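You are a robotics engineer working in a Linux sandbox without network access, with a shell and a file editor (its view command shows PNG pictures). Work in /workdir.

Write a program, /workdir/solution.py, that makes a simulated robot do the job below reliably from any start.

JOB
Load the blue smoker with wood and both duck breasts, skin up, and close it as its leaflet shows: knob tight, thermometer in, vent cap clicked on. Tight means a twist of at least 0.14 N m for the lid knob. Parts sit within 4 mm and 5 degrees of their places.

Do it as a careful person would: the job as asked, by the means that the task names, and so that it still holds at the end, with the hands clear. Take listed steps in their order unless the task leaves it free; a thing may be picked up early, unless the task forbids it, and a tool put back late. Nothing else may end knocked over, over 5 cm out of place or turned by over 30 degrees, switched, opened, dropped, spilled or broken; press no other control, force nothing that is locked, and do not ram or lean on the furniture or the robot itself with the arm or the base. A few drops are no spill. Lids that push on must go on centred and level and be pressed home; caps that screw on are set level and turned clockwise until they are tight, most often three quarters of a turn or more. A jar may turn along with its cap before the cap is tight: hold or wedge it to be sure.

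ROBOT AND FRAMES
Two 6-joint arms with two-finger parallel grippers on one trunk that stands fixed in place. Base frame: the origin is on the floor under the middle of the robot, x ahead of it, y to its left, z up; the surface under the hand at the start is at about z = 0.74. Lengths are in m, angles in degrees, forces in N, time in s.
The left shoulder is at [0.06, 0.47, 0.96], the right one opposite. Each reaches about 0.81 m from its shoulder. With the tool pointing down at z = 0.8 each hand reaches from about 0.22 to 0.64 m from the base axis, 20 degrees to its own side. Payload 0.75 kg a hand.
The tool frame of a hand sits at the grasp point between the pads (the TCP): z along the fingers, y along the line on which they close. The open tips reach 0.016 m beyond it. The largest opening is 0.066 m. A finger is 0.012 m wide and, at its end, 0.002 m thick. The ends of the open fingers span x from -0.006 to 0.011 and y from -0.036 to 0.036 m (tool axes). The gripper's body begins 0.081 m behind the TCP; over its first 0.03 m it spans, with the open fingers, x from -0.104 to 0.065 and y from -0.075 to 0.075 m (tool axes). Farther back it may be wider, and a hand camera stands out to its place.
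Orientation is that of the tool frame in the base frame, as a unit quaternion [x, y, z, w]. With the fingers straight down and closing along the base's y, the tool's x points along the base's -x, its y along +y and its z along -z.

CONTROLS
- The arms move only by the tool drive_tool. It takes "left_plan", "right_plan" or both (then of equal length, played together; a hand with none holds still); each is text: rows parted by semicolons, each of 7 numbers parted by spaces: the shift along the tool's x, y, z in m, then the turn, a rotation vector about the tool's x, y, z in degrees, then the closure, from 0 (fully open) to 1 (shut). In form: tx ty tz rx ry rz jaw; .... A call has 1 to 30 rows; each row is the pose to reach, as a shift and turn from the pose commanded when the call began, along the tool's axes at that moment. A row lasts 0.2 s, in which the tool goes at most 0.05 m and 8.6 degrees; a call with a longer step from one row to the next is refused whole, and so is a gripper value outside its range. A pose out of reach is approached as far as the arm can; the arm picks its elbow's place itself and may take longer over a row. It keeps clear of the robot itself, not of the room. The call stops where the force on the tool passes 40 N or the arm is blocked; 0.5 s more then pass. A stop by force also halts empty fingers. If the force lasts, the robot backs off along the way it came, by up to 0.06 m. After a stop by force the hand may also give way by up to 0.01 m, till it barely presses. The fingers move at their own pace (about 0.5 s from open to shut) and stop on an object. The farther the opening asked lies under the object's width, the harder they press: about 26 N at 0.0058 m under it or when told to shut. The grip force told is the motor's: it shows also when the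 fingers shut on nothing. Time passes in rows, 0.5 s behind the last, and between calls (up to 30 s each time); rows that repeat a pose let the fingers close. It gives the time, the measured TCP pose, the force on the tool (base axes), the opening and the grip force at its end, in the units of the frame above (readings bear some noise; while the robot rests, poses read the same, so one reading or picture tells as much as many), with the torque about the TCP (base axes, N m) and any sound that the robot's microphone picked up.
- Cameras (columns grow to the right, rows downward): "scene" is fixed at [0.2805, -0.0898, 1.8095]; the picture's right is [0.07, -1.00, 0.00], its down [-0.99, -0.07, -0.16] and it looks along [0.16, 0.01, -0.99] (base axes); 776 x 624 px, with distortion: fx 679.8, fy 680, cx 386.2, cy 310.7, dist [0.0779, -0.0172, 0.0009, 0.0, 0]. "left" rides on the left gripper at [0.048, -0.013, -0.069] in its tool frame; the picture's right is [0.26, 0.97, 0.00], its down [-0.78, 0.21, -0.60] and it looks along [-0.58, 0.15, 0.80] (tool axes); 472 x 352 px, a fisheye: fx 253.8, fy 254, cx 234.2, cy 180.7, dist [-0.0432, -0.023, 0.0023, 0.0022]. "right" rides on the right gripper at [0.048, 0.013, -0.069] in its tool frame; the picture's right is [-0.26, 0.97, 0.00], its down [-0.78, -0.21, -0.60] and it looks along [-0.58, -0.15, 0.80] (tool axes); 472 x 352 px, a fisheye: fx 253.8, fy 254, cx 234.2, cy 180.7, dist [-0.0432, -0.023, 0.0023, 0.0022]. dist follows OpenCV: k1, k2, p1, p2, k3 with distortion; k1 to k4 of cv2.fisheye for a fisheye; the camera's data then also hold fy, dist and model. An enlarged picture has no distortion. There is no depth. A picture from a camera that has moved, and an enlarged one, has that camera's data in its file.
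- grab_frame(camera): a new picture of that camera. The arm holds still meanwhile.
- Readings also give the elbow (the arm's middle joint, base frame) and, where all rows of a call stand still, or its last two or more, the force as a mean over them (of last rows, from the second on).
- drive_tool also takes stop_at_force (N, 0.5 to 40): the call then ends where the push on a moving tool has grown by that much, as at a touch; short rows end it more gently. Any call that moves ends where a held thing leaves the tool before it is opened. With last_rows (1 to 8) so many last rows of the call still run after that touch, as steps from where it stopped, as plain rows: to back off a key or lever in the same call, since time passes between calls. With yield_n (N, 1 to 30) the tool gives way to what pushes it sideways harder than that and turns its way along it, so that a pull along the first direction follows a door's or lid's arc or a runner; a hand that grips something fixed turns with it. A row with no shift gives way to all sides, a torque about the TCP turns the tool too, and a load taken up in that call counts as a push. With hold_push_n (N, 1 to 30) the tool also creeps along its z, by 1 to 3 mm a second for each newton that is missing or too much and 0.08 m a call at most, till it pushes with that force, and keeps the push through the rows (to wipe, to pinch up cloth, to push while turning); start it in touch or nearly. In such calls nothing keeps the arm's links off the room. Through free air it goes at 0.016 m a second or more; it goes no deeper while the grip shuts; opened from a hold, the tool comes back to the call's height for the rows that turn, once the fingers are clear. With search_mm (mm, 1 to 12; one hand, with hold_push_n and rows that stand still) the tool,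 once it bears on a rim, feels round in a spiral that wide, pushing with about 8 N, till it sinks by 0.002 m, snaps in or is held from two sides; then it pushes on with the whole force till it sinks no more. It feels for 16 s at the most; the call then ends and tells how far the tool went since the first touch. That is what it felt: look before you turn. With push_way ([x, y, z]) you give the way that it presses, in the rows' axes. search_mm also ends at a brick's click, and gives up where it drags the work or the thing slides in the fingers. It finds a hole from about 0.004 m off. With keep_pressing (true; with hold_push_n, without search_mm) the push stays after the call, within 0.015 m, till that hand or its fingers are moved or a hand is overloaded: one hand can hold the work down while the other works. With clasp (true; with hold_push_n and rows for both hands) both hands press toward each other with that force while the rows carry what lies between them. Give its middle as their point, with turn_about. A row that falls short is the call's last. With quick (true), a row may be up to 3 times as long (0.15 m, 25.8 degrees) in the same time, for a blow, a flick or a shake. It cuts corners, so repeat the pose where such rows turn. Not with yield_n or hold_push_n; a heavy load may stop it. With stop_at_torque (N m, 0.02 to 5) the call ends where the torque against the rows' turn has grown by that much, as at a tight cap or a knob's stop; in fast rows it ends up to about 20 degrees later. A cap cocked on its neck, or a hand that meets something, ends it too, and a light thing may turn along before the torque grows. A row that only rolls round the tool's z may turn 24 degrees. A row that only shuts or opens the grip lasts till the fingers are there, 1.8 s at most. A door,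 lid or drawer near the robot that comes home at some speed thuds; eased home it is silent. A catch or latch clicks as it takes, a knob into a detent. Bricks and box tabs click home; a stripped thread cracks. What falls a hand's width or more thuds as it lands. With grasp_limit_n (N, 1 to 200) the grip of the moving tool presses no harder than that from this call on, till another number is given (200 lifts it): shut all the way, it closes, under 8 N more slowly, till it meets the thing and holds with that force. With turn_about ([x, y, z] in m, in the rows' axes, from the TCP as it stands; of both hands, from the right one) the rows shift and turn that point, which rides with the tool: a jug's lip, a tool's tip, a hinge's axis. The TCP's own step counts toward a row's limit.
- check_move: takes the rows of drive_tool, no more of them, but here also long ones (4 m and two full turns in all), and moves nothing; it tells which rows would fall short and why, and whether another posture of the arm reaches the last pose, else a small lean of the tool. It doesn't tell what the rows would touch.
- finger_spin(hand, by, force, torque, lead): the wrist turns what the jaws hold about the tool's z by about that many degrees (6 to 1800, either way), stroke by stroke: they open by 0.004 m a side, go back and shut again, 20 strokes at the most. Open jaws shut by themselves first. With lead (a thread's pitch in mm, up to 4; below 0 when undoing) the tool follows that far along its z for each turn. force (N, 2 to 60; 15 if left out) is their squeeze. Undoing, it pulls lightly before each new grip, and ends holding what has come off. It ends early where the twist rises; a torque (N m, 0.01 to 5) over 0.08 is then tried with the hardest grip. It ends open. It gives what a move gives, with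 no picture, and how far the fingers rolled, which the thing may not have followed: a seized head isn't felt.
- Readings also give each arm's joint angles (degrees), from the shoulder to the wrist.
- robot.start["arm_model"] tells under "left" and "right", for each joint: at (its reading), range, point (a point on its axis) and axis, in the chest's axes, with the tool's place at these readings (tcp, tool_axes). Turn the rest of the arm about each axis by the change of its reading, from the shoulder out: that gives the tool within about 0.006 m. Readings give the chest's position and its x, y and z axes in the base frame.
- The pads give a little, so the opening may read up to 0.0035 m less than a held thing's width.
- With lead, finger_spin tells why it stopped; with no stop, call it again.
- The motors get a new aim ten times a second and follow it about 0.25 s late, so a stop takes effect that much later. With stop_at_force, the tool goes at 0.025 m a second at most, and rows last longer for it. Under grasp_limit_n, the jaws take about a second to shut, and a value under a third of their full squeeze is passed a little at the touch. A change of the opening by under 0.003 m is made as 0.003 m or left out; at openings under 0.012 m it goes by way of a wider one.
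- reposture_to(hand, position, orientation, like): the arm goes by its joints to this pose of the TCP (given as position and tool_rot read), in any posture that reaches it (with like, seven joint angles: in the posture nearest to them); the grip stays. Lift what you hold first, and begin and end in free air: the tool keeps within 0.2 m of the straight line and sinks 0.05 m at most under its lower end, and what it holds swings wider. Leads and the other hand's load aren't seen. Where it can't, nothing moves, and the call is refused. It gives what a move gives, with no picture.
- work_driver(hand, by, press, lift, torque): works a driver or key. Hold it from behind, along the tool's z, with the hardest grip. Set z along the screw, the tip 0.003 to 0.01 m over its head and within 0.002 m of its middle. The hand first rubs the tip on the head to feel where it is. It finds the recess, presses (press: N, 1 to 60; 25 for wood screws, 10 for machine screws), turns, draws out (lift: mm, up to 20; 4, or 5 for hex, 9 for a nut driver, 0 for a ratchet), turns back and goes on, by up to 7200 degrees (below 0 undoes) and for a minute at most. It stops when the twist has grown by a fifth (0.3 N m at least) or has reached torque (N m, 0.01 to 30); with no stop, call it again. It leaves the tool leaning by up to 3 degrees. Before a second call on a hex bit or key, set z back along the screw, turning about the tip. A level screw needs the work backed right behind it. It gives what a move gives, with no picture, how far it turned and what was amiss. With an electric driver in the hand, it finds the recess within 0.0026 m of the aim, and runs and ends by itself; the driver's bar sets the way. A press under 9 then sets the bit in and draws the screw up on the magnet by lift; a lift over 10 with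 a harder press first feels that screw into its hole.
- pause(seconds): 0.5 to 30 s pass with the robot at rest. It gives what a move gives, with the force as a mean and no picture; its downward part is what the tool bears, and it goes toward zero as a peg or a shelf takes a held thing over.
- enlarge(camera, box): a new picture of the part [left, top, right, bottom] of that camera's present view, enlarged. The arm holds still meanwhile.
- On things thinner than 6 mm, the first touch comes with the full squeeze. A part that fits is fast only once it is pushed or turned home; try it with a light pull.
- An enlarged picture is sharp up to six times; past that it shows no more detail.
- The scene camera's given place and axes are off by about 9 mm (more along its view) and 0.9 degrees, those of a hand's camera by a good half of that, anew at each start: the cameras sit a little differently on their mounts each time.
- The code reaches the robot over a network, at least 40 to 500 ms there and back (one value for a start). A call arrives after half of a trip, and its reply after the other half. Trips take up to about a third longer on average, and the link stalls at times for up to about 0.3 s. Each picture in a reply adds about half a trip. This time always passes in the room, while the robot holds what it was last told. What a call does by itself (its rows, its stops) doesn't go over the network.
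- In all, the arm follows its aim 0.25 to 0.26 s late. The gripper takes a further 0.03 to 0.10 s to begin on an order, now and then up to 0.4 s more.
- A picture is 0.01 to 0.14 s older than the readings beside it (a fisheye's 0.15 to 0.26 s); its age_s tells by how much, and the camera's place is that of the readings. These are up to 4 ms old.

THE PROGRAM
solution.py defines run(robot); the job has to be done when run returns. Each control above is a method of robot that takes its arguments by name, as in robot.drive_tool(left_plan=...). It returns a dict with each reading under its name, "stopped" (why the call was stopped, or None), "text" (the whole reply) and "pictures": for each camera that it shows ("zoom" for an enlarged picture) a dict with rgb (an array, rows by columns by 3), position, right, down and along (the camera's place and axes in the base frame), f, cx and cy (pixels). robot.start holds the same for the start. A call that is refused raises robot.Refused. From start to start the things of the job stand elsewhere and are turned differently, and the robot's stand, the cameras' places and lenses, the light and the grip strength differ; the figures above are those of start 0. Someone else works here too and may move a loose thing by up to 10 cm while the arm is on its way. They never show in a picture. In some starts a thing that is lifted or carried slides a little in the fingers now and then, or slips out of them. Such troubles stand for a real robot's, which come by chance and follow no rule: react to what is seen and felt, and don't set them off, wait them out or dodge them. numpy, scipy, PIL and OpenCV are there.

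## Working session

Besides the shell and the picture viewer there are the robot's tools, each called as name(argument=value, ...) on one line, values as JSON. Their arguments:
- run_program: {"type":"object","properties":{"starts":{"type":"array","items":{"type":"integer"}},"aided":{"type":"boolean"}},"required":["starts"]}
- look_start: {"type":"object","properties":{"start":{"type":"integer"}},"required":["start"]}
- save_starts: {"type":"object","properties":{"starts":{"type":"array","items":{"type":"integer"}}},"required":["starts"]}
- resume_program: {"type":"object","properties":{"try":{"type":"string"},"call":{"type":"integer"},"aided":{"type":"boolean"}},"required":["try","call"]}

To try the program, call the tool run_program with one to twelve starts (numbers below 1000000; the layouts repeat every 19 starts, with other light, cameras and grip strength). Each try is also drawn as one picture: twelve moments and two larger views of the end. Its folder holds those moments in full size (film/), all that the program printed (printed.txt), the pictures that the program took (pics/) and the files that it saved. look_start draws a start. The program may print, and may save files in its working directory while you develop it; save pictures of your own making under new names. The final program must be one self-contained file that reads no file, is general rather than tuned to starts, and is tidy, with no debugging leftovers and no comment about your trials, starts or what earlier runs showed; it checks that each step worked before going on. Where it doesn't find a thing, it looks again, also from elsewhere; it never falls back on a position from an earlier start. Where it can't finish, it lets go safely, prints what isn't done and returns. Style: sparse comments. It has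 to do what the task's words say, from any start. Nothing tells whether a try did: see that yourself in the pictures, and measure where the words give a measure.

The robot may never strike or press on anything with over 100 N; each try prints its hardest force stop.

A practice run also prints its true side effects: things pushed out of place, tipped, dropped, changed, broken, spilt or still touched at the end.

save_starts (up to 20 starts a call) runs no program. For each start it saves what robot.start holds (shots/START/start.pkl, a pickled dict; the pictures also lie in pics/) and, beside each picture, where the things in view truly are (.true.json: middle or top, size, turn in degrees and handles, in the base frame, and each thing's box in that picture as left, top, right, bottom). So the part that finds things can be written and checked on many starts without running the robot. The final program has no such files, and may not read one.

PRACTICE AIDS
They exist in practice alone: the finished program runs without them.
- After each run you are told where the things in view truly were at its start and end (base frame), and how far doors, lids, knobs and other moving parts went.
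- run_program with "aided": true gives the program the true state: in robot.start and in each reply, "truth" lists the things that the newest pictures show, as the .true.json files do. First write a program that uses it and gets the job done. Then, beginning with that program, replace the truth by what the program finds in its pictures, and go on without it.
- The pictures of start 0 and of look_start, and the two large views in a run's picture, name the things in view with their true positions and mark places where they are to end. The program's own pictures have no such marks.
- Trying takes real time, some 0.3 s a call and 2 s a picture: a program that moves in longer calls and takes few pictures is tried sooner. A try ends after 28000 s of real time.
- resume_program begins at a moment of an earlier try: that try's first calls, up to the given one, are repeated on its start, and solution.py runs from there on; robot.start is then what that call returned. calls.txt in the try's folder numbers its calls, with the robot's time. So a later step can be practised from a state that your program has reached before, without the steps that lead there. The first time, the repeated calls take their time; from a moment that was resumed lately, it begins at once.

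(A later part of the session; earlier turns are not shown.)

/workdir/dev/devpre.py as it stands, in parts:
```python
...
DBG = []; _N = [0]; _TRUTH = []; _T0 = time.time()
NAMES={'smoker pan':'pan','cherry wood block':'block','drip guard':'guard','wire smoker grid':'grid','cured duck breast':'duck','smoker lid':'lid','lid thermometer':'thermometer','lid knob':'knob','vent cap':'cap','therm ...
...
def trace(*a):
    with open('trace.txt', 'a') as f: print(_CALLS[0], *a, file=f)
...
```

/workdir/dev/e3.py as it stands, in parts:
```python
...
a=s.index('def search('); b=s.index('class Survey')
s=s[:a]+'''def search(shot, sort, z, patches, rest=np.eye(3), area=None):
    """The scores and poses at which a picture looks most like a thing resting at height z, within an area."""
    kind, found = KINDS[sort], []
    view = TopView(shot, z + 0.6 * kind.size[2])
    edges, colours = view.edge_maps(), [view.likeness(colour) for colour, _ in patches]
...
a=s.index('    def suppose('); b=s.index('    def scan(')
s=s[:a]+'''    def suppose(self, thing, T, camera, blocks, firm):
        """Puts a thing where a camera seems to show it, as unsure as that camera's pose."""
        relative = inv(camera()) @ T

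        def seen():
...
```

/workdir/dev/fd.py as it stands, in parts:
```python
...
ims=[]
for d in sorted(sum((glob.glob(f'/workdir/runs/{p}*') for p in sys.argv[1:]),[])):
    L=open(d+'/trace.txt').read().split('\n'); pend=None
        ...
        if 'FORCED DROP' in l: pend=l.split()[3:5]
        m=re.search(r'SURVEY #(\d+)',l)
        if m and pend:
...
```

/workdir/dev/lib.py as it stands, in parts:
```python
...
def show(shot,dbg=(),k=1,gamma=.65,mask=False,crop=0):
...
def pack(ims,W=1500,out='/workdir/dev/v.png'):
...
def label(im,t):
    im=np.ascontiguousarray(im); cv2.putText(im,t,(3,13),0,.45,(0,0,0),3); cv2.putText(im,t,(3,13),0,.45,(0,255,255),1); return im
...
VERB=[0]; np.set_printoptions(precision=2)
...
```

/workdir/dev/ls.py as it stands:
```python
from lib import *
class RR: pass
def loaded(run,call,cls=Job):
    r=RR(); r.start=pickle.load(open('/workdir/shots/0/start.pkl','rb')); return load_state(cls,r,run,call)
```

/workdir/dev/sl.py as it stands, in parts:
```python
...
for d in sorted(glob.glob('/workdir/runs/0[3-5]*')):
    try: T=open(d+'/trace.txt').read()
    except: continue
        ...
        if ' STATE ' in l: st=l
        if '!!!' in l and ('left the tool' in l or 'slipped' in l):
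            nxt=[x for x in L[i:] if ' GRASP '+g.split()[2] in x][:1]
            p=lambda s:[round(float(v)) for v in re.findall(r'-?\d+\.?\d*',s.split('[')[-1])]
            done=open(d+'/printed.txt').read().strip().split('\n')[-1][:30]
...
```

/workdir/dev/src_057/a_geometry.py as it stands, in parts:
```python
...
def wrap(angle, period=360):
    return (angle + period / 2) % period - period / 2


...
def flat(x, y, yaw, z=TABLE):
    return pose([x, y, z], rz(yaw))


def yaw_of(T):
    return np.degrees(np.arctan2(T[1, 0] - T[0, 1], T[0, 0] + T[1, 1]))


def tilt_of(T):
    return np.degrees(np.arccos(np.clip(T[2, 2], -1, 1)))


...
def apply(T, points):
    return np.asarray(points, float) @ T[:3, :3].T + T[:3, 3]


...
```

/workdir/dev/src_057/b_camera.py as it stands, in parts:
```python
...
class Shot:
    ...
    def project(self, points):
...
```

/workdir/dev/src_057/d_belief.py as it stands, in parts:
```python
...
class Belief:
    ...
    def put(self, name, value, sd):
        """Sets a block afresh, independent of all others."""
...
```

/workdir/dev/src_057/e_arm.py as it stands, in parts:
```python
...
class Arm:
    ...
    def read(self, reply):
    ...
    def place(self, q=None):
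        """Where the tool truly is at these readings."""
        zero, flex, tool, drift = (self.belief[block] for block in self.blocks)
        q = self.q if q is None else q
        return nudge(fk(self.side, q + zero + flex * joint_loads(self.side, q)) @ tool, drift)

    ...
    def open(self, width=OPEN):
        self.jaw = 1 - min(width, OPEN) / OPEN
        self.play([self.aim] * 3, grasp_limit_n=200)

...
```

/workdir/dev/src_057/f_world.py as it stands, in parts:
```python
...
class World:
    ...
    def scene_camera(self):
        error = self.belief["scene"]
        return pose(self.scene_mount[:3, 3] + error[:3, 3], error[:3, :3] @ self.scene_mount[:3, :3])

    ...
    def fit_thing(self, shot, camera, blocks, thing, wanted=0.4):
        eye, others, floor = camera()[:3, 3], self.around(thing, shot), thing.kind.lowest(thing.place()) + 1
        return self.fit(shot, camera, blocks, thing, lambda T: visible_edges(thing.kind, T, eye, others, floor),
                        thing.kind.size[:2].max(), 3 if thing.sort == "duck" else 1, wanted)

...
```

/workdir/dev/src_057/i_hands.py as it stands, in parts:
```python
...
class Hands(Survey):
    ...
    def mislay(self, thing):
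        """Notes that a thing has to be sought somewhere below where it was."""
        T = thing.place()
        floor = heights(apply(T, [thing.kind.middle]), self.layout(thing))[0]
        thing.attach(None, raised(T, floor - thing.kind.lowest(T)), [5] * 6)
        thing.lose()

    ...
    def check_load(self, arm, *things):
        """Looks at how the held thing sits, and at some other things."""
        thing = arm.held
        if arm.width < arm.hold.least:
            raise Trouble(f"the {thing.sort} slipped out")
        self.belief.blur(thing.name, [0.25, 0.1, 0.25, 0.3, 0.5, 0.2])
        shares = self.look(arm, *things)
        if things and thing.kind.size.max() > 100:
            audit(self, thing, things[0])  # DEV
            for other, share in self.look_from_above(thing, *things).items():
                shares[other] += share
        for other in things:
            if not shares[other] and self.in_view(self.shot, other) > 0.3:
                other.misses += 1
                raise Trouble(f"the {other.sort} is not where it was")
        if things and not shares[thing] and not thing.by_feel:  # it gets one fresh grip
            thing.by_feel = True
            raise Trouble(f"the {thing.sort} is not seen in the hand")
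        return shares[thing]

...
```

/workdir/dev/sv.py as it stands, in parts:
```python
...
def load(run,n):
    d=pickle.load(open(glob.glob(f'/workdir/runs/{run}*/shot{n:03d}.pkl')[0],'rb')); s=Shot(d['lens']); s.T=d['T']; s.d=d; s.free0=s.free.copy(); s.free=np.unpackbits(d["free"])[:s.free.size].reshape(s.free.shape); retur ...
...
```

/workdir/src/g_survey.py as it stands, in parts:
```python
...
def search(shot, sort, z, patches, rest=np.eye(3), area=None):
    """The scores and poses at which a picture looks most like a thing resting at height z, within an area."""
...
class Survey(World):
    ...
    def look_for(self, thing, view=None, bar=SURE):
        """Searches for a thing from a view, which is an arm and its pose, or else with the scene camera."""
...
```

```bash
cd /workdir; cat src/h_plan.py; cat dev/lib.py dev/sv.py dev/main_f.py dev/main_a.py dev/devpre.py
```

```text
# ---------------------------------------------------------------- grasps and places

class Hold:
    """The tool's pose on a thing, with the fingertips at a point."""

    def __init__(self, point, R, width, room, cost):
        self.point, self.T, self.cost = point, pose(point - R @ TIP, R), cost
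        self.width, self.opening, self.release = width, min(OPEN, width + 2 * room), min(OPEN, width + 7)
        self.least = max(1.2, min(width - 4, 0.8 * width))
        self.note = round(yaw_of(R @ DOWN)), round(tilt_of(R @ DOWN)), room  # DEV


def holds(point, widths, lean, tilts=(0,), rooms=(8, 4.5), cost=0):
    """Holds for each direction of the closing line in widths that lean by up to lean and reach down to a point."""
    return [Hold(point + 4.8 * abs(ry(a)[0, 2]) * EZ, rz(yaw) @ rx(tilt) @ ry(-a) @ DOWN, width, room,
                 cost + (a / 20) ** 2 + (tilt / 4) ** 2 + (room < 7))
            for yaw, width in widths.items() for a in range(-(lean // 10) * 5, lean + 1, 5)
            for tilt in tilts for room in rooms]


def coaxial(z):
    """Holds from which the last joint alone turns a knob or dial."""
    turns = [rz(yaw) @ DOWN for yaw in range(0, 360, 15)]
    return [Hold(R @ TIP + (16 + z) * EZ, R, 36, room, room < 7) for R in turns for room in (8, 4.5)]


def slanted(z, widths, step=10):
    """Holds through a point of a thing's axis from all sides, for when it has tipped over."""
    turns = [(rz(yaw) @ ry(a) @ DOWN, width) for yaw, width in widths.items() for a in range(-175, 180, step)]
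    return [Hold(z * EZ + 3 * R[:, 2], R, width, 7, 0) for R, width in turns]


@lru_cache(None)
def behind(sort, heading):
    """Holds with both fingers just behind a thing, to push it toward a heading in its own frame."""
    (z, width, _), kind, back = PUSHES[sort], KINDS[sort], -rz(heading)[:, 0]
    rear, choices = (kind.wire[kind.wire[:, 2] > z - 4] @ back).max() + 2.5, []
    for a, b, yaw in itertools.product(range(-15, 41 if sort == "grid" else 31, 5), range(-20, 21, 5), (90, 270)):
        R = rz(heading + 90) @ rx(a) @ ry(b) @ rz(yaw) @ DOWN
        hand = apply(pose(z * EZ - R @ TIP, R), hand_body(width).wire)
        overhang = -(hand[hand[:, 2] < kind.high[2] + 3] @ back).min()
        if overhang < 40:
            choices.append(Hold((rear + overhang) * back + z * EZ, R, width, 0, (tilt_of(R @ DOWN) / 20) ** 2))
    return choices


def all_round(width, step=15):
    return dict.fromkeys(range(0, 360, step), width)


SIDEWAYS = 0, -3, 3, -6, 6
BLOCK_WIDTHS, DUCK_WIDTHS = {-3: 26.5, 87: 30.3, 177: 26.5, 267: 30.3}, {0: 50, 180: 50}
HOLDS = {
    "block": holds((0, 0, 3.5), BLOCK_WIDTHS, 30) + holds((0, 0, 7.5), BLOCK_WIDTHS, 30, cost=3),
    "duck": holds((0, 0, 4), DUCK_WIDTHS, 40, SIDEWAYS) + holds((0, 0, 10.2), DUCK_WIDTHS, 40, cost=14),
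    "guard": holds((0, 0, 28.5), {90: 12, 270: 12}, 45, SIDEWAYS, (10,)),
    "grid": holds((0, 0, 10), {0: 3, 180: 3}, 45, SIDEWAYS, (10,)),
    "lid": holds((0, 0, 42), all_round(6), 35, rooms=(10,)),
    "knob": coaxial(13) + holds((0, 0, 13), all_round(36, 30), 25, cost=4),
    "cap": holds((0, 0, 5), all_round(24), 0) + holds((0, 0, 5), all_round(24, 30), 25, cost=4),
    "thermometer": holds((0, 0, 41), all_round(36), 0) + holds((0, 0, 41), all_round(36, 30), 25, cost=4),
    "stand": holds((0, 0, 18), {0: 44, 180: 44}, 40),
}
SLANTED = {"block": slanted(8.5, BLOCK_WIDTHS), "cap": slanted(8.5, all_round(24, 45)),
           "knob": slanted(19, all_round(36, 45)), "thermometer": slanted(44.5, all_round(36, 45)),
           "duck": slanted(12, DUCK_WIDTHS, 5)}
KNOB_RIM, DIAL_RIM = coaxial(13), coaxial(41)
CAP_TOP = holds((0, 0, 17), all_round(0), 0, rooms=(17,))
LONG_WALLS = [hold for x in (-66.5, 66.5) for hold in holds((x, 0, 49.5), {90: 3, 270: 3}, 45, SIDEWAYS, (8,))]
SHORT_WALLS = {z: [hold for y in (-101.5, 101.5) for hold in holds((0, y, z), {0: 3, 180: 3}, 30, SIDEWAYS, (7,))]
               for z in (42, 52)}
BAR_ENDS = [hold for y in (-43, 43) for hold in holds((0, y, 28.5), {90: 12, 270: 12}, 45, SIDEWAYS, (10,))]
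# The height and opening of the fingers and the headings for pushing a thing.
PUSHES = {"stand": (22, 40, (90, 270)), "grid": (18, 24, (90, 270)), "duck": (11, 16, (0, 180)),
          "block": (7, 12, range(0, 360, 90)), "knob": (16, 14, range(0, 360, 45))}


def strain(arm, T):
    """What a tool pose costs for being near the end of the arm's reach."""
    q = ik(arm.side, T) if T[2, 2] < -0.33 else None
    if q is None or q[1] > 69 or q[2] < 41 or q[4] < 14 or q[4] > 115 or abs(q[5]) > 162:
        return np.inf
    return (np.maximum(0, [(q[1] - 64) / 3, (65 - q[2]) / 12, (30 - q[4]) / 10, (abs(q[5]) - 140) / 15]) ** 2).sum()


def crowding(T, width, kind, place, layout):
    """What a tool pose costs for being near the thing it takes and those around."""
    hand = hand_body(round(width))
    if hand.lowest(T) < TABLE + 2 or HOUSING.lowest(T) < TABLE + 8:
        return np.inf
    gap = clearance(hand, T, layout, 8)
    if gap < 2 or hand.gap(T, kind, place, 2) < 1:
        return np.inf
    return (8 - gap) ** 2 / 10 + (14 - hand.gap(T, PLATFORM, np.eye(4), 14)) ** 2 / 25  # the arm shuns its own base


def plan_move(arms, sort, start, goals, before, after, limit=40.0):
    """The cheapest (cost, arm, hold, goal) that takes a thing from start to one of the goals, or None."""
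    kind, options, best, picks = KINDS[sort], [], None, {}
    tipped = start is not None and is_tipped(start)

    def effort(arm, T):
        return strain(arm, T) + tipped * ((tilt_of(T @ pose(R=DOWN)) / 30) ** 2 + (20 * T[2, 1]) ** 2)

    for arm, hold in itertools.product(arms, SLANTED.get(sort, []) if tipped else HOLDS[sort]):
        cost = hold.cost + (effort(arm, start @ hold.T) if start is not None else 0)
        if cost < limit:
            options += [(cost + effort(arm, goal @ hold.T), arm, hold, goal) for goal in goals
                        if abs((goal @ hold.T)[2, 1]) < 0.2]
    for cost, arm, hold, goal in sorted(options, key=lambda option: option[0]):
        if cost >= limit:
            break
        if start is not None:
            if hold not in picks:
                picks[hold] = crowding(start @ hold.T, hold.opening, kind, start, before)
            cost += picks[hold]
        if cost < limit:
            cost += crowding(goal @ hold.T, hold.release, kind, goal, after)
        if cost < limit - 0.2 and (start is None or arm.path(*(raised(T @ hold.T, 70) for T in (start, goal)), 60)):
            best, limit = (cost, arm, hold, goal), cost - 0.3
    return best


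def plan_touch(arms, thing, choices, layout):
    """The best (arm, hold) for working on a thing where it is."""
    def cost(option):
        arm, hold = option
        T = thing.place() @ hold.T
        return hold.cost + strain(arm, T) + (8 - clearance(hand_body(round(hold.opening)), T, layout, 8)) ** 2 / 10

    best = min(itertools.product(arms, choices), key=cost)
    if cost(best) == np.inf:
        raise Trouble(f"no hand reaches the {thing.sort}")
    return best


def plan_drag(arms, thing, choices, goal, layout):
    """The (arm, hold, pose) that slides a thing farthest toward a goal with the least strain, or None."""
    start, options, best, limit = thing.place(), [], None, np.inf
    way = between(start, goal)
    for arm, hold in itertools.product(arms, choices):
        worst = 0
        for share in np.linspace(0, 1, 13):
            worst = max(worst, strain(arm, nudge(start, share * way) @ hold.T))
            if worst == np.inf:
                break
            pushing = (start[:3, :3] @ hold.point)[:2] @ way[:2] < 0
            if share * norm(way[:2]) > 15 or share == 1:
                cost = hold.cost / 2 + worst + 3 * worst ** 2 + 2 * pushing + 25 * (1 - share)
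                options.append((cost, arm, hold, nudge(start, share * way)))
    for cost, arm, hold, end in sorted(options, key=lambda option: option[0]):
        for T in (start, end):
            if cost < limit:
                cost += crowding(T @ hold.T, hold.opening, thing.kind, T, layout)
        if cost < limit:
            best, limit = (arm, hold, end), cost
    return best
import glob,pickle,sys,json
DBG=[]
for _f in sorted(glob.glob('/workdir/src/[a-y]_*.py')): exec(compile(open(_f).read(),_f,'exec'))
np.set_printoptions(precision=2,suppress=True,linewidth=170)
NAMES={'smoker pan':'pan','cherry wood block':'block','drip guard':'guard','wire smoker grid':'grid','cured duck breast':'duck','smoker lid':'lid','lid thermometer':'thermometer','lid knob':'knob','vent cap':'cap','thermometer stand':'stand','narrow meat board':'board'}
def tpose(t): return flat(t['centre'][0]*1000,t['centre'][1]*1000,t['yaw'],t['foot_top_z'][0]*1000)
def readT(r,h): return pose(np.array(r[h+'_position'])*1000,Rotation.from_quat(r[h+'_tool_rot']).as_matrix())
def readq(r,h):
    side=1 if h=='left' else -1
    q=np.array(r[h+'_joint angles'])[[0,1,3,4,5,6]]*[-side,1,1,-side,1,-side]
    J=jacobian(side,q)/.04; e=between(fk(side,q),readT(r,h))/.04
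    return q+np.linalg.solve(J.T@J+np.eye(6)/.035**2,J.T@e)
def show(shot,dbg=(),k=1,gamma=.65,mask=False,crop=0):
    im=(255*(shot.lens['rgb'][:,:,::-1]/255)**gamma).astype('u1')
    if mask: im[shot.free==0]=im[shot.free==0]//2+np.array([60,0,60],'u1')
    im=cv2.resize(im,None,fx=k,fy=k,interpolation=cv2.INTER_CUBIC if k>1 else cv2.INTER_AREA); U=[]
    for s,u,w in dbg:
        if s is not shot: continue
        U.append(u)
        for x,a in zip(u,w): cv2.circle(im,(int((x[0]+.5)*k*8-4),int((x[1]+.5)*k*8-4)),8,(0,255,0) if a>.3 else (0,0,255),-1,cv2.LINE_AA,3)
    if crop and U:
        U=np.vstack(U)*k; lo=np.maximum(0,U.min(0)-crop).astype(int); hi=(U.max(0)+crop).astype(int); im=im[lo[1]:hi[1],lo[0]:hi[0]]
    return im
def pack(ims,W=1500,out='/workdir/dev/v.png'):
    rows=[];cur=[]
    for i in ims:
        if cur and sum(x.shape[1]+4 for x in cur)+i.shape[1]>W: rows.append(cur);cur=[]
        cur.append(i)
    rows.append(cur); o=[]
    for r in rows:
        H=max(x.shape[0] for x in r); o.append(np.hstack([np.pad(x,((0,H+4-x.shape[0]),(0,4),(0,0))) for x in r]))
    W=max(m.shape[1] for m in o); cv2.imwrite(out,np.vstack([np.pad(m,((0,0),(0,W-m.shape[1]),(0,0))) for m in o]))
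def label(im,t):
    im=np.ascontiguousarray(im); cv2.putText(im,t,(3,13),0,.45,(0,0,0),3); cv2.putText(im,t,(3,13),0,.45,(0,255,255),1); return im
exec(open('/workdir/dev/devpre.py').read())
VERB=[0]; np.set_printoptions(precision=2)
def trace(*a):
    if VERB[0]: print(*a)
def keep(shot): pass
World.focus=None
class R: pass
def start_world(st,cls=None):
    r=R(); r.start=pickle.load(open(f'/workdir/shots/{st}/start.pkl','rb')); return (cls or World)(r)
# sv.py RUN k n1 n2 ... : overlay of the fits of shots
from lib import *
def load(run,n):
    d=pickle.load(open(glob.glob(f'/workdir/runs/{run}*/shot{n:03d}.pkl')[0],'rb')); s=Shot(d['lens']); s.T=d['T']; s.d=d; s.free0=s.free.copy(); s.free=np.unpackbits(d["free"])[:s.free.size].reshape(s.free.shape); return s
if __name__=='__main__':
    ims=[]
    for a in sys.argv[3:]:
        n,*b=a.split(':'); s=load(sys.argv[1],int(n)); k=float(sys.argv[2])
        im=show(s,[(s,u,w) for u,w in s.d['dbg']],k)
        if b: l,t,r,bt=[int(int(v)*k) for v in b[0].split(',')]; im=im[t:bt,l:r]
        ims.append(label(im,n))
    pack(ims)

# forced drops of the flat parts at a distance from their seat
class Dropper(Job):
    def carry(s, arm, goal, margin):
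        sort = arm.held.sort; end = goal @ s.belief[arm.held.name]
        if sort not in s.plan or norm((end - s.things['pan'].place())[:2, 3]) > 60: return super().carry(arm, goal, margin)
        go = arm.go; left = s.plan.pop(sort)
        def cut(T, step=25, **k):
            if step != 20: return go(T, step, **k)
            path = arm.path(arm.place(), T, 6); d = [norm((arm.place(q) - T)[:2, 3]) for q in path]
            go(arm.place(path[int(np.argmin(abs(np.array(d) - left)))]), 20)
            trace('FORCED DROP', sort, left, arm.held.place()[:3, 3]); arm.open(arm.hold.release); arm.shut(200); raise Stopped('forced drop of the ' + sort)
        arm.go = cut
        try: super().carry(arm, goal, margin)
        finally: del arm.go
def run(robot):
    robot=Spy(robot)
    j=_JOB[0]=load_state(Dropper,robot,*RESUME) if RESUME else Dropper(robot)
    rng = np.random.default_rng(int(abs(robot.start['left_position'][0] * 1e4 + robot.start['right_position'][1] * 1e6)))
    j.plan = {} if RESUME else {sort: round(rng.uniform(10, far)) for sort, far in (('guard', 135), ('grid', 150), ('lid', 160))}; trace('PLAN', j.plan)
    do_job(j); trace('END real',round(time.time()-_T0),'cpu',round(time.process_time()))

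def run(robot):
    robot=Spy(robot)
    j=_JOB[0]=load_state(Job,robot,*RESUME) if RESUME else Job(robot)
    do_job(j); trace('END real',round(time.time()-_T0),'cpu',round(time.process_time()))
import pickle, time, os
np.set_printoptions(precision=1, suppress=True, linewidth=200)
DBG = []; _N = [0]; _TRUTH = []; _T0 = time.time()
NAMES={'smoker pan':'pan','cherry wood block':'block','drip guard':'guard','wire smoker grid':'grid','cured duck breast':'duck','smoker lid':'lid','lid thermometer':'thermometer','lid knob':'knob','vent cap':'cap','thermometer stand':'stand','narrow meat board':'board'}
_CALLS = [0]; _JOB = [None]
def trace(*a):
    with open('trace.txt', 'a') as f: print(_CALLS[0], *a, file=f)
def brief(r):
    t = r['text'].split('\n'); i = [k for k, l in enumerate(t) if l.startswith('chest axes')]
    return ' | '.join(l for l in (t[i[0] + 1:] if i else t) if not l.startswith(('truth', 'stops so far')))[:400]
def mark(shot):
    _N[0] += 1; shot.n = _N[0]; return _N[0]
def keep(shot):
    if shot is None: return
    pickle.dump(dict(lens=shot.lens, T=shot.T, free=np.packbits(shot.free), dbg=[(u, w) for s, u, w in DBG if s is shot], truth=list(_TRUTH), state={t.name: (t.sort, t.place(), t.parent and t.parent.name) for t in _JOB[0].things.values()}, arms=[(a.q, a.width, a.place()) for a in _JOB[0].arms]), open('shot%03d.pkl' % shot.n, 'wb')); DBG.clear()
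def tpose(t): return flat(t['centre'][0]*1000, t['centre'][1]*1000, t['yaw'], t['foot_top_z'][0]*1000)
def true_of(thing):
    c = [t for t in _TRUTH if NAMES.get(t['name']) == thing.sort]
    return min(c, key=lambda t: norm(np.array(t['centre'][:2]) * 1000 - thing.place()[:2, 3])) if c else None
def audit(world, thing, other):
    mid = lambda t: apply(t.place(), [0, 0, t.kind.size[2] / 2])
    a = true_of(thing); b = true_of(other) if isinstance(other, Thing) else None
    if not a: return
    e = mid(thing) - np.array(a['centre']) * 1000; dy = yaw_of(thing.place()) - a['yaw']; rel = ''
    if b:
        e = e - (mid(other) - np.array(b['centre']) * 1000); dy -= yaw_of(other.place()) - b['yaw']
        rel = 'true rel %s yaw %.1f' % (rz(-b['yaw']) @ (np.array(a['centre']) - b['centre']) * 1000 + [0, 0, (other.kind.size[2] - thing.kind.size[2]) / 2], wrap(a['yaw'] - b['yaw']))
    trace('  AUDIT', thing.name, 'vs', other.name if b else 'world', 'err', e, 'yaw %.1f' % wrap(dy, 180), 'tilt est %.1f true' % tilt_of(thing.place()), a['tilt'], rel)
class Spy:
    def __init__(s, robot): s.robot = robot; s.start = robot.start; s.Refused = robot.Refused; _TRUTH[:] = robot.start.get('truth', [])
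    def __getattr__(s, name):
        def call(**k):
            r = getattr(s.robot, name)(**k); _CALLS[0] += 1
            if 'truth' in r and r.get('pictures'): _TRUTH[:] = r['truth']
            return r
        return call
def seed_truth(job, truth, noise=0):
    count = {}
    for t in truth:
        sort = NAMES.get(t['name'])
        if not sort: continue
        count[sort] = count.get(sort, 0) + 1
        name = f'{sort} {count[sort]}' if sort in ('block', 'duck') else sort
        th = job.things[name]; th.attach(None, tpose(t), [1.5, 1.5, .3, .1, .1, 1.5])
    if not job.things['board'].found:
        a, b = (job.things[f'duck {k}'].place() for k in (1, 2)); m = (a + b)[:3, 3] / 2; d = (a - b)[:2, 3] * np.sign(b[1, 3] - a[1, 3])
        th = job.things['board']; th.attach(None, flat(m[0], m[1], np.degrees(np.arctan2(d[1], d[0]))), [1.5, 1.5, .3, .1, .1, 1.5])
    for n in ('cap', 'thermometer'):
        th = job.things[n]; th.rest(job.things['stand'], th.place()[2, 3] - TABLE, .7, 1)
def save_state(job, tag):
    d = dict(calls=_CALLS[0], belief=job.belief.__dict__, things=[(t.name, {k: v for k, v in t.__dict__.items() if k not in ('belief', 'kind', 'parent', 'origin', 'sighting')}, t.parent and t.parent.name) for t in job.things.values()],
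             arms=[{k: (v and v.name if k == 'held' else v) for k, v in a.__dict__.items() if k not in ('robot', 'belief', 'reply', 'hold')} for a in job.arms],
             job={k: v for k, v in job.__dict__.items() if isinstance(v, (np.ndarray, float, int, str)) and k not in ('tones',)}, lens=job.overview.lens)
    pickle.dump(d, open('state%03d.pkl' % _CALLS[0], 'wb')); trace('STATE', tag)
def load_state(cls, robot, run, call):
    import glob
    d = pickle.load(open(glob.glob('/workdir/runs/%s*/state%03d.pkl' % (run, call))[0], 'rb'))
    robot.start = dict(robot.start, pictures={'scene': d['lens']}); job = cls(robot); job.belief.__dict__.update(d['belief']); job.__dict__.update({k: v for k, v in d['job'].items() if k != 'snapped'}); _CALLS[0] = d['calls']
    for n, v, _ in d['things']: job.things[n].__dict__.update(v)
    every = job.things | {a.name: a for a in job.arms}
    for n, _, p in d['things']: job.things[n].parent = every.get(p)
    if job.things['pan'].parent: job.things['lid'].kind = CLOSED
    for a, v in zip(job.arms, d['arms']): a.__dict__.update(v); a.held = every.get(a.held); a.reply = robot.start
    return job
```

View /workdir/dev/v.png

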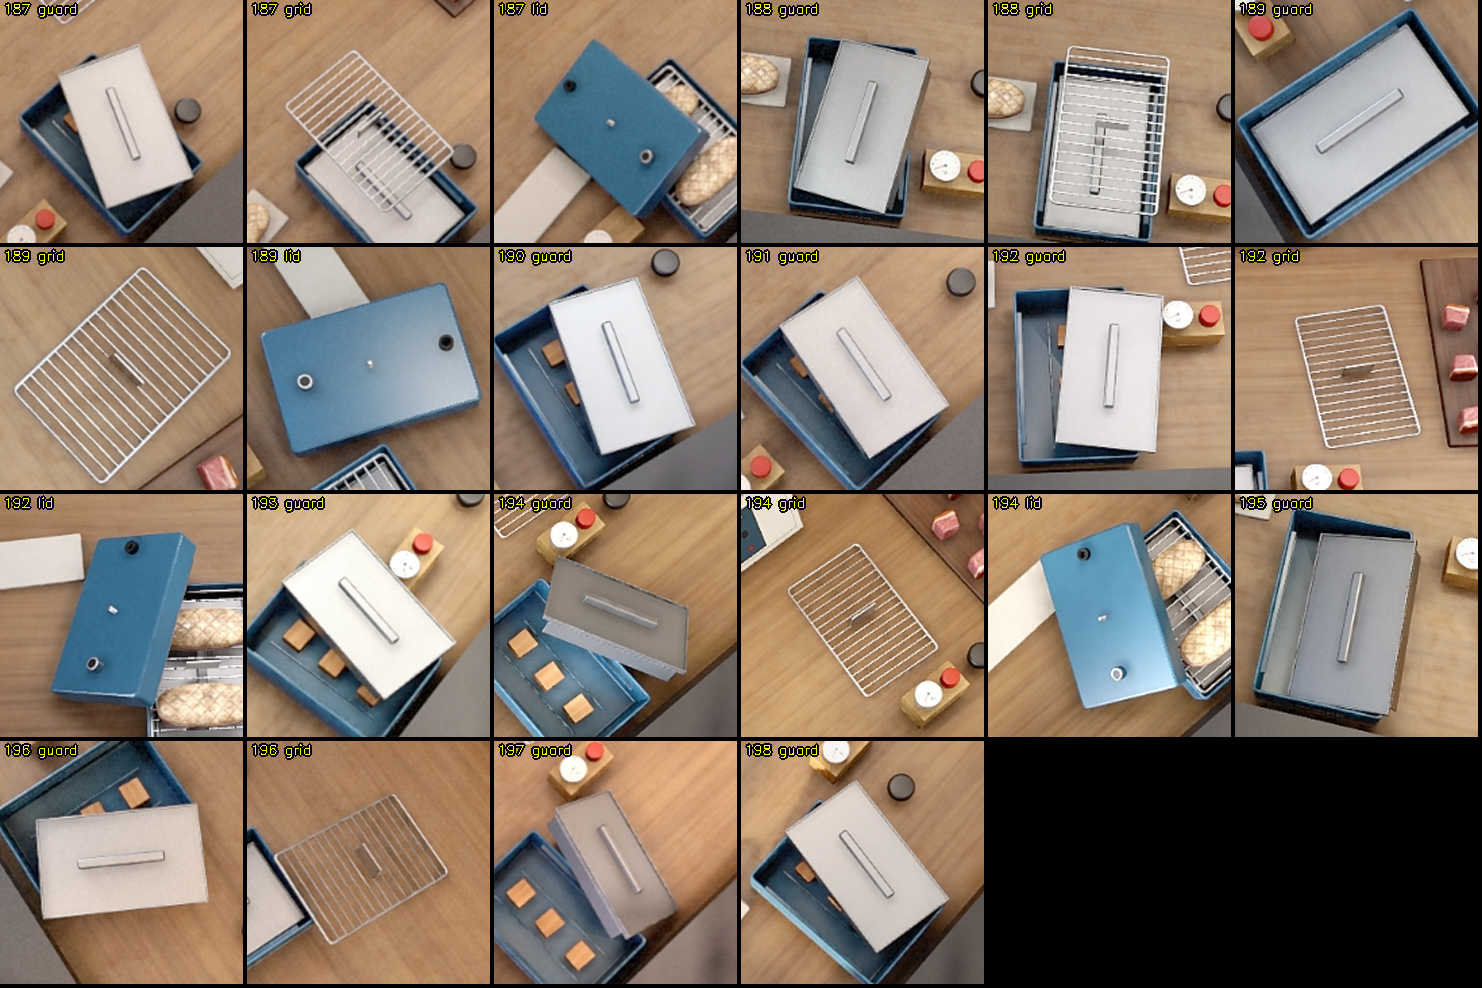

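```bash
cd /workdir; cat src/a_geometry.py | sed -n 1,174p; cp -r src dev/src_061
```

```text
"""Loads and closes the duck smoker. Lengths are in mm, angles in degrees."""
import itertools
import re
from contextlib import suppress
from functools import lru_cache

import cv2
import numpy as np
from numpy.linalg import inv, norm
from scipy.ndimage import gaussian_filter1d, median_filter
from scipy.spatial import ConvexHull
from scipy.spatial.transform import Rotation

EX, EY, EZ = np.eye(3)
TABLE = 740.0
DOWN = np.diag([-1.0, 1.0, -1.0])


class Trouble(Exception):
    """A step did not work out."""


# ---------------------------------------------------------------- geometry

def turn(vector):
    return cv2.Rodrigues(np.radians(np.asarray(vector, float)))[0]


def turn_of(R):
    return np.degrees(Rotation.from_matrix(R[:3, :3]).as_rotvec())


def rx(angle):
    c, s = np.cos(np.radians(angle)), np.sin(np.radians(angle))
    return np.array([[1, 0, 0], [0, c, -s], [0, s, c]])


def ry(angle):
    c, s = np.cos(np.radians(angle)), np.sin(np.radians(angle))
    return np.array([[c, 0, s], [0, 1, 0], [-s, 0, c]])


def rz(angle):
    c, s = np.cos(np.radians(angle)), np.sin(np.radians(angle))
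    return np.array([[c, -s, 0], [s, c, 0], [0, 0, 1]])


def wrap(angle, period=360):
    return (angle + period / 2) % period - period / 2


def unit(v):
    return v / (norm(v, axis=-1, keepdims=True) + 1e-12)


def pose(position=(0, 0, 0), R=np.eye(3)):
    T = np.eye(4)
    T[:3, :3], T[:3, 3] = R, position
    return T


def flat(x, y, yaw, z=TABLE):
    return pose([x, y, z], rz(yaw))


def yaw_of(T):
    return np.degrees(np.arctan2(T[1, 0] - T[0, 1], T[0, 0] + T[1, 1]))


def tilt_of(T):
    return np.degrees(np.arccos(np.clip(T[2, 2], -1, 1)))


def is_tipped(T):
    return bool(tilt_of(T) > 45)


def apply(T, points):
    return np.asarray(points, float) @ T[:3, :3].T + T[:3, 3]


def nudge(T, step):
    return pose(T[:3, 3] + step[:3], turn(step[3:]) @ T[:3, :3])


def between(A, B):
    return np.r_[B[:3, 3] - A[:3, 3], turn_of(B[:3, :3] @ A[:3, :3].T)]


def raised(T, height):
    return pose(T[:3, 3] + height * EZ, T[:3, :3])


def at_height(T, z):
    return raised(T, z - T[2, 3])


def creases_of(hull):
    """The ends of a hull's edges, the faces on their two sides and the cosine between these."""
    face, slot = np.nonzero(hull.neighbors > np.arange(len(hull.neighbors))[:, None])
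    faces = face, hull.neighbors[face, slot]
    ends = [hull.points[hull.simplices[face, (slot + k) % 3]] for k in (1, 2)]
    return ends, faces, (hull.equations[faces[0], :3] * hull.equations[faces[1], :3]).sum(1)


class Solid:
    """The convex hull of some corners."""

    def __init__(self, corners):
        self.corners = np.array(corners, float)
        self.hull = ConvexHull(self.corners)
        self.planes = np.unique(self.hull.equations.round(4), axis=0)

    def wire(self):
        ends, _, cosine = creases_of(self.hull)
        return np.vstack([np.linspace(a, b, int(norm(b - a) / 6) + 2) for a, b, c in zip(*ends, cosine) if c < 0.999])

    def gap(self, points):
        return (points @ self.planes[:, :3].T + self.planes[:, 3]).max(-1)

    def crossing(self, eye, points, grow):
        """Where the rays to the points enter (1 is the point itself); inf if they miss."""
        height = self.planes[:, :3] @ eye + self.planes[:, 3] - grow
        rate = (points - eye) @ self.planes[:, :3].T + 1e-9
        t = -height / rate
        enter, leave = np.where(rate < 0, t, 0).max(1), np.where(rate > 0, t, np.inf).min(1)
        return np.where(enter < leave, enter, np.inf)


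class Body:
    """A rigid shape made of solids."""

    def __init__(self, solids):
        self.solids = solids
        self.wire = np.unique(np.vstack([solid.wire() for solid in solids]).round(1), axis=0)
        self.low, self.high = self.wire.min(0), self.wire.max(0)
        self.middle, self.radius = (self.low + self.high) / 2, norm(self.high - self.low) / 2

    def lowest(self, T):
        return (self.wire @ T[2, :3]).min() + T[2, 3]

    def lying(self, R, x, y, z):
        """The pose turned by R with the middle over a point and the lowest corner at height z."""
        return pose(np.r_[[x, y] - (R @ self.middle)[:2], z - self.lowest(pose(R=R))], R)

    def gap_to(self, points, far):
        points = points[((points > self.low - far) & (points < self.high + far)).all(1)]
        return min([far] + [solid.gap(points).min() for solid in self.solids if len(points)])

    def gap(self, T, other, U, far=30):
        """About the distance between this body at T and another at U, up to far."""
        into = inv(U) @ T
        if norm(apply(into, self.middle) - other.middle) > self.radius + other.radius + far:
            return far
        return min(other.gap_to(apply(into, self.wire), far), self.gap_to(apply(inv(into), other.wire), far))


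def heights(points, layout):
    """The height of the topmost surface over some points of the table; layout lists (body, pose)."""
    eye, points = np.r_[points[0, :2], 1e5], np.c_[points[:, :2], np.full(len(points), TABLE)]
    hits = [solid.crossing(apply(inv(T), eye), apply(inv(T), points), 0) for body, T in layout for solid in body.solids]
    return eye[2] + np.minimum(1, np.min(hits, 0)) * (TABLE - eye[2])


def box(xs, ys, zs):
    return Solid(list(itertools.product(xs, ys, zs)))


def slab(a, b, z0, z1):
    return box((-a, a), (-b, b), (z0, z1))


def drum(r, z0, z1, y=0):
    return Solid([rz(a) @ [r, 0, z] + y * EY for a in range(0, 360, 30) for z in (z0, z1)])
```

```bash
cd /workdir/dev; cat > dr.py <<'EOF'
# dr.py RUN.. [-v] [only]: replays the search for a dropped flat part on stored pictures
from ls import *
from sv import load
import re,time
def cases(prefixes):
    for d in sorted(sum((glob.glob(f'/workdir/runs/{p}*') for p in prefixes),[])):
        L=open(d+'/trace.txt').read().split('\n'); pend=None; state=None
        for i,l in enumerate(L):
            if ' STATE ' in l and not pend: state=int(l.split()[0])
            if 'FORCED DROP' in l: pend=l.split()[3]; at=np.array(re.findall(r'-?\d+\.?\d*',l.split('[')[1]),float)
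            elif '!!!' in l and 'slipped out' in l or '!!!' in l and 'left the' in l:
                g=[x for x in L[:i] if ' GRASP ' in x][-1].split()[2]
                if g in ('guard','grid','lid'): pend=g; at=None
            m=re.search(r'SURVEY #(\d+)',l)
            if m and pend:
                zs=[]
                for k in L[i+1:]:
                    if 'SURVEY' in k or ' STATE ' in k: break
                    z=re.search(r'zoom #(\d+)',k)
                    if z: zs.append(int(z.group(1)))
                yield d.split('/')[-1],state,pend,at,int(m.group(1)),zs; pend=None
def setup(run,state,sort,at,n,zs):
    j=loaded(run,state); s=load(run,n); s.free=s.free0; j.overview=s; s.T=j.scene_camera(); j.tones=s.tones
    Z=[]
    for k in zs:
        try: z=load(run,k); z.free=z.free0; Z.append(z)
        except IndexError: pass
    def zoom(points,margin):
        def cover(z):
            z.T=j.scene_camera(); u=z.project(points); return (min(20,np.minimum(u,z.size-u).min()),z.lens['f'])
        return max(Z+[s],key=cover)
    j.zoom=zoom
    th=j.things[sort]; tr=[t for t in s.d['truth'] if NAMES.get(t['name'])==sort][0]
    at=np.array(tr['centre'])*1000+[10,10,0] if at is None else at
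    th.parent=None; th.belief.put(sort,flat(at[0],at[1],tr['yaw']+5),[5]*6); j.mislay(th); th.sighting=(np.nan,th.place())
    return j,s,th,tr
def error(j,s,th,tr):
    p=[t for t in s.d['truth'] if NAMES.get(t['name'])=='pan'][0]; pan=j.things['pan']
    mid=lambda t: apply(t.place(),[0,0,t.kind.size[2]/2])
    return mid(th)-mid(pan)-(np.array(tr['centre'])-p['centre'])*1000, wrap(yaw_of(th.place())-yaw_of(pan.place())-tr['yaw']+p['yaw'],180)
if __name__=='__main__':
    A=[a for a in sys.argv[1:] if a[0]!='-']; VERB[0]='-v' in sys.argv; ims=[]
    for c in cases(A[0].split(',')):
        if len(A)>1 and not any(re.search(a,c[0]+c[2]) for a in A[1:]): continue
        j,s,th,tr=setup(*c); t0=time.time()
        m=j.look_for(th); e,y=error(j,s,th,tr)
        ok=th.found and norm(e[:2])<5 and abs(e[2])<8 and abs(tilt_of(th.place())-tr['tilt'])<7
        print('ok ' if ok else 'BAD',c[0][-3:],c[2],'merit %.2f'%m,th.found,th.parent and th.parent.name,'err',e,'yaw %.1f'%y,'tilt %.0f true'%tilt_of(th.place()),tr['tilt'],'%.0fs'%(time.time()-t0),flush=True)
        DBG.clear()
        if th.found and '-p' in sys.argv:
            z=j.zoom(apply(th.place(),th.kind.wire),0); j.fit_thing(z,j.scene_camera,['scene'],th,2); ims.append(label(show(z,DBG,360/z.size.max()),c[0][-3:]+c[2])); DBG.clear()
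    if ims: pack(ims)
EOF
python3 dr.py 061
```

```text
ok  187 guard merit 0.60 True None err [-0.52  1.88  4.97] yaw -0.8 tilt 10 true 10 2s
ok  187 grid merit 0.52 True None err [ 0.89 -0.16 -1.31] yaw -0.9 tilt 0 true 0 4s
ok  187 lid merit 0.45 True None err [-0.72  1.53  2.16] yaw -3.3 tilt 27 true 27 4s
BAD 188 guard merit 0.57 True None err [  2.76  -0.4  -10.73] yaw 0.9 tilt 17 true 17 2s
BAD 188 grid merit 0.49 True pan err [-31.6   14.69 -15.48] yaw 0.2 tilt 0 true 0 4s
ok  189 guard merit 0.80 True pan err [ 0.87 -0.24 -0.21] yaw 0.0 tilt 0 true 0 2s
ok  189 grid merit 0.84 True None err [ 0.54  0.25 -0.51] yaw -0.3 tilt 0 true 0 15s
ok  189 lid merit 0.64 True None err [0.3  0.52 0.07] yaw 0.1 tilt 4 true 4 5s
BAD 190 guard merit 0.41 True None err [  3.14  -9.39 -29.25] yaw 1.3 tilt 11 true 0 9s
BAD 191 guard merit 0.46 True None err [  1.33  -7.93 -30.41] yaw 0.7 tilt 8 true 0 2s
BAD 192 guard merit 0.39 True None err [ 211.96 -154.84  -38.4 ] yaw 15.4 tilt 3 true 0 7s
ok  192 grid merit 0.83 True None err [ 0.94 -0.1  -0.41] yaw -0.4 tilt 0 true 0 15s
ok  192 lid merit 0.53 True None err [ 0.41  1.19 -0.35] yaw 0.1 tilt 37 true 37 9s
BAD 193 guard merit 0.47 True None err [  1.87 -14.18 -37.29] yaw 0.1 tilt 5 true 0 8s
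BAD 194 guard merit 0.38 True None err [267.73 -30.78 -32.76] yaw -39.3 tilt 3 true 31 7s
BAD 194 grid merit 0.48 True pan err [-281.95  143.87   46.5 ] yaw 4.1 tilt 0 true 0 4s
ok  194 lid merit 0.52 True None err [-0.44  0.6   0.68] yaw 1.2 tilt 34 true 34 5s
ok  195 guard merit 0.42 True None err [ 1.77 -1.7  -2.29] yaw 0.0 tilt 24 true 21 2s
ok  196 guard merit 0.63 True None err [0.64 0.   0.28] yaw 0.0 tilt 0 true 0 2s
BAD 196 grid merit 0.46 True pan err [-188.55   47.86   15.48] yaw 2.0 tilt 0 true 19 4s
BAD 197 guard merit 0.40 True None err [299.77 -88.87 -27.52] yaw 20.0 tilt 0 true 35 7s
BAD 198 guard merit 0.44 True None err [ -1.11  -6.76 -27.26] yaw 0.1 tilt 8 true 0 2s
```

```bash
cd /workdir/dev; python3 dr.py 061 188grid 194grid 196grid 192guard 194guard 197guard -v | grep -v "^  fit" | cut -c1-200
```

```text
FIND grid area [(0.7, array([300., -96.]), 0), (0.5, array([284.,  20.]), 0), (0.44, array([ 368., -144.]), 0), (0.39, array([362., -48.]), 0)]
   as 0 [295.49 -95.63 786.87] pan True 0.59 -> [289.95 -98.1  786.88] 0
   as 0 [297.14 -95.76 780.87] None False 0.55 -> [293.37 -94.06 780.43] 2
   as 0 [308.32 -96.69 740.  ] None False 0.08 -> [307.41 -96.69 740.12] 2
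   as 15 [301.36 -96.11 802.14] None False 0.51 -> [297.5  -97.37 800.78] 2
   as 5 [301.36 -96.11 781.84] None False 0.47 -> [291.06 -94.1  780.97] 3
MERIT grid 0.49 0.33
BAD 188 grid merit 0.49 True pan err [-31.6   14.69 -15.48] yaw 0.2 tilt 0 true 0 4s
FIND guard area [(0.65, array([310., -82.]), 0), (0.28, array([290., -16.]), 0), (0.26, array([ 362., -130.]), 0), (0.23, array([216., -58.]), 0)]
   as 0 [310.   -82.   743.31] None False 0.42 -> [310.57 -86.33 746.81] 6
   as 0 [310.93 -82.35 740.  ] None False 0.47 -> [313.7  -81.16 744.39] 9
   as 0 [309.07 -81.65 802.31] None False 0.54 -> [293.63 -77.84 797.94] 5
   as 0 [309.07 -81.65 802.31] None False 0.54 -> [293.63 -77.84 797.94] 5
   as 23 [297.91 -25.87 765.32] None False -0.04 -> [297.91 -25.87 765.32] 23
   as 23 [298.11 -47.87 765.28] None False -0.04 -> [298.11 -47.87 765.28] 23
   as 0 [289.97 -16.   743.44] None False -0.04 -> [289.97 -16.   743.44] 0
   as 0 [290.86 -16.13 740.  ] None False -0.04 -> [290.86 -16.13 740.  ] 0
   as 26 [289.12 -15.87 794.32] None False -0.04 -> [289.12 -15.87 794.32] 26
   as 24 [289.12 -15.87 791.03] None False -0.04 -> [289.12 -15.87 791.03] 24
   as 0 [ 363.11 -130.52  740.  ] None False -0.04 -> [ 363.11 -130.52  740.  ] 0
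   as 0 [ 363.11 -130.52  740.  ] None False -0.04 -> [ 363.11 -130.52  740.  ] 0
   as 3 [ 361.44 -129.74  800.97] None False -0.04 -> [ 361.44 -129.74  800.97] 3
   as 3 [ 361.44 -129.74  800.92] None False -0.04 -> [ 361.44 -129.74  800.92] 3
   as 0 [215.98 -57.99 743.44] None False -0.04 -> [215.98 -57.99 743.44] 0
   as 0 [216.61 -58.27 740.  ] None False -0.04 -> [216.61 -58.27 740.  ] 0
   as 0 [215.38 -57.73 802.44] None False -0.04 -> [215.38 -57.73 802.44] 0
   as 0 [215.38 -57.73 802.44] None False -0.04 -> [215.38 -57.73 802.44] 0
FIND guard area [(0.64, array([312., -82.]), 0), (0.32, array([ 512., -234.]), 0), (0.31, array([448., 250.]), 0), (0.29, array([290., -16.]), 0)]
   as 0 [311.07 -81.65 743.31] None False -0.04 -> [311.07 -81.65 743.31] 0
   as 0 [312. -82. 740.] None False 0.42 -> [313.98 -83.71 742.74] 10
   as 0 [310.13 -81.3  802.31] None False 0.5 -> [293.91 -76.94 797.66] 5
   as 0 [310.13 -81.3  802.31] None False 0.5 -> [293.91 -76.94 797.66] 5
   as 0 [ 511.36 -233.66  741.32] None False 0.77 -> [ 510.94 -235.16  742.67] 3
   as 0 [ 512. -234.  740.] None False 0.78 -> [ 511.52 -235.54  741.52] 3
   as 16 [ 509.24 -232.52  765.94] None False 0.77 -> [ 504.27 -232.2   766.4 ] 6
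   as 17 [ 509.24 -232.52  765.51] None False 0.78 -> [ 504.23 -232.13  766.31] 6
MERIT guard 0.39 0.33
BAD 192 guard merit 0.39 True None err [ 211.96 -154.84  -38.4 ] yaw 15.4 tilt 3 true 0 7s
FIND guard area [(0.36, array([ 302., -162.]), 0), (0.27, array([ 434., -142.]), 0), (0.24, array([346., -84.]), 0), (0.23, array([ 396., -210.]), 0)]
   as 0 [ 302. -162.  740.] None False 0.43 -> [ 298.79 -160.08  739.49] 14
   as 0 [ 302. -162.  740.] None False 0.43 -> [ 298.79 -160.08  739.49] 14
   as 25 [ 301.96 -160.38  783.24] None False 0.47 -> [ 297.07 -144.9   781.75] 19
   as 27 [ 301.96 -160.38  782.04] None False 0.48 -> [ 296.94 -145.47  780.38] 19
   as 0 [ 434. -142.  740.] None False -0.04 -> [ 434. -142.  740.] 0
   as 0 [ 434. -142.  740.] None False -0.04 -> [ 434. -142.  740.] 0
   as 29 [ 433.28 -140.48  797.25] None False -0.04 -> [ 433.28 -140.48  797.25] 29
   as 32 [ 433.28 -140.48  796.78] None False -0.04 -> [ 433.28 -140.48  796.78] 32
   as 0 [345.86 -83.34 742.72] None False -0.04 -> [345.86 -83.34 742.72] 0
   as 0 [346. -84. 740.] None False -0.04 -> [346. -84. 740.] 0
   as 0 [345.66 -82.45 801.72] None False -0.04 -> [345.66 -82.45 801.72] 0
   as 25 [345.66 -82.45 783.52] None False -0.04 -> [345.66 -82.45 783.52] 25
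   as 0 [ 396. -210.  740.] None False -0.04 -> [ 396. -210.  740.] 0
   as 0 [ 396. -210.  740.] None False -0.04 -> [ 396. -210.  740.] 0
   as 33 [ 395.48 -208.13  792.91] None False -0.04 -> [ 395.48 -208.13  792.91] 33
   as 35 [ 395.48 -208.13  792.12] None False -0.04 -> [ 395.48 -208.13  792.12] 35
FIND guard area [(0.36, array([ 302., -162.]), 0), (0.35, array([ 574., -192.]), 0), (0.34, array([448., 218.]), 0), (0.33, array([ 496., -188.]), 0)]
   as 0 [ 302. -162.  740.] None False 0.43 -> [ 298.79 -160.08  739.49] 14
   as 0 [ 302. -162.  740.] None False 0.43 -> [ 298.79 -160.08  739.49] 14
   as 25 [ 301.96 -160.38  783.24] None False 0.47 -> [ 297.07 -144.9   781.75] 19
   as 27 [ 301.96 -160.38  782.04] None False 0.48 -> [ 296.94 -145.47  780.38] 19
   as 0 [ 573.6  -191.51  741.39] None False 0.76 -> [ 568.66 -191.76  742.66] 3
   as 0 [ 574. -192.  740.] None False 0.75 -> [ 569.04 -192.23  741.54] 3
   as 17 [ 572.36 -189.98  769.32] None False 0.65 -> [ 578.34 -187.52  770.22] 8
   as 18 [ 572.36 -189.98  770.03] None False 0.65 -> [ 578.28 -187.27  770.77] 8
MERIT guard 0.38 0.33
BAD 194 guard merit 0.38 True None err [267.73 -30.78 -32.76] yaw -39.3 tilt 3 true 31 8s
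FIND grid area [(0.65, array([298., -52.]), 0), (0.48, array([ 402., -180.]), 0), (0.41, array([ 272., -190.]), 0), (0.4, array([ 476., -140.]), 0)]
   as 0 [297.93 -48.35 786.37] pan True 0.61 -> [292.04 -57.4  786.41] 0
   as 0 [297.95 -49.67 780.32] None False 0.52 -> [292.52 -58.38 781.71] 2
   as 0 [298.12 -58.46 740.  ] None False 0.07 -> [298.8  -57.17 739.9 ] 0
   as 5 [298.02 -52.98 793.39] None False 0.41 -> [301.96 -56.69 793.34] 9
   as 0 [298.02 -52.98 780.3 ] None False 0.53 -> [292.5  -58.37 781.78] 2
MERIT grid 0.48 0.33
BAD 194 grid merit 0.48 True pan err [-281.95  143.87   46.5 ] yaw 4.1 tilt 0 true 0 4s
FIND grid area [(0.65, array([298.,  24.]), 0), (0.62, array([486., -20.]), 0), (0.43, array([410.,   0.]), 0), (0.36, array([360.,  94.]), 0)]
   as 0 [296.11  16.91 786.93] pan True 0.59 -> [301.26  19.13 786.93] 0
   as 0 [296.35  17.84 780.8 ] None False 0.44 -> [300.87  19.96 781.3 ] 3
   as 0 [298.  24. 740.] None False -0.04 -> [298.  24. 740.] 0
   as 13 [296.98  20.16 791.3 ] None False 0.46 -> [290.03  18.72 789.91] 1
   as 5 [296.98  20.16 781.67] None False 0.44 -> [300.8   19.97 781.2 ] 3
MERIT grid 0.46 0.33
BAD 196 grid merit 0.46 True pan err [-188.55   47.86   15.48] yaw 2.0 tilt 0 true 19 3s
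FIND guard area [(0.37, array([ 300., -150.]), 0), (0.27, array([254., -60.]), 0), (0.25, array([344., -62.]), 0), (0.2, array([ 204., -150.]), 0)]
   as 0 [ 299.22 -143.09  767.29] None False 0.42 -> [ 302.56 -134.39  766.89] 9
   as 0 [ 300. -150.  740.] None False -0.04 -> [ 300.54 -142.28  739.55] 6
   as 27 [ 299.47 -145.28  780.49] None False 0.56 -> [ 303.06 -131.62  779.27] 21
   as 27 [ 299.47 -145.28  780.65] None False 0.56 -> [ 303.05 -131.61  779.29] 21
   as 0 [254.05 -59.42 743.46] None False -0.04 -> [254.05 -59.42 743.46] 0
   as 0 [254. -60. 740.] None False -0.04 -> [254. -60. 740.] 0
   as 0 [254.1  -58.87 802.45] None False -0.04 -> [254.1  -58.87 802.45] 0
   as 0 [254.1  -58.87 802.45] None False -0.04 -> [254.1  -58.87 802.45] 0
   as 0 [343.79 -61.5  742.93] None False -0.04 -> [343.79 -61.5  742.93] 0
   as 0 [344. -62. 740.] None False -0.04 -> [344. -62. 740.] 0
   as 0 [343.54 -60.91 801.92] None False -0.04 -> [343.54 -60.91 801.92] 0
   as 7 [343.54 -60.91 797.19] None False -0.04 -> [343.54 -60.91 797.19] 7
   as 0 [ 204. -150.  740.] None False -0.04 -> [ 204. -150.  740.] 0
   as 0 [ 204. -150.  740.] None False -0.04 -> [ 204. -150.  740.] 0
   as 23 [ 204.32 -148.73  783.9 ] None False -0.04 -> [ 204.32 -148.73  783.9 ] 23
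   as 24 [ 204.32 -148.73  782.76] None False -0.04 -> [ 204.32 -148.73  782.76] 24
FIND guard area [(0.37, array([ 300., -150.]), 0), (0.35, array([ 602., -236.]), 0), (0.34, array([436., 234.]), 0), (0.3, array([432., 148.]), 0)]
   as 0 [ 299.22 -143.09  767.29] None False 0.42 -> [ 302.56 -134.39  766.89] 9
   as 0 [ 300. -150.  740.] None False -0.04 -> [ 300.54 -142.28  739.55] 6
   as 27 [ 299.47 -145.28  780.49] None False 0.56 -> [ 303.06 -131.62  779.27] 21
   as 27 [ 299.47 -145.28  780.65] None False 0.56 -> [ 303.05 -131.61  779.29] 21
   as 0 [ 601.62 -235.6   741.2 ] None True 0.77 -> [ 597.61 -237.25  741.21] 0
MERIT guard 0.4 0.33
BAD 197 guard merit 0.40 True None err [299.77 -88.87 -27.52] yaw 20.0 tilt 0 true 35 6s
```

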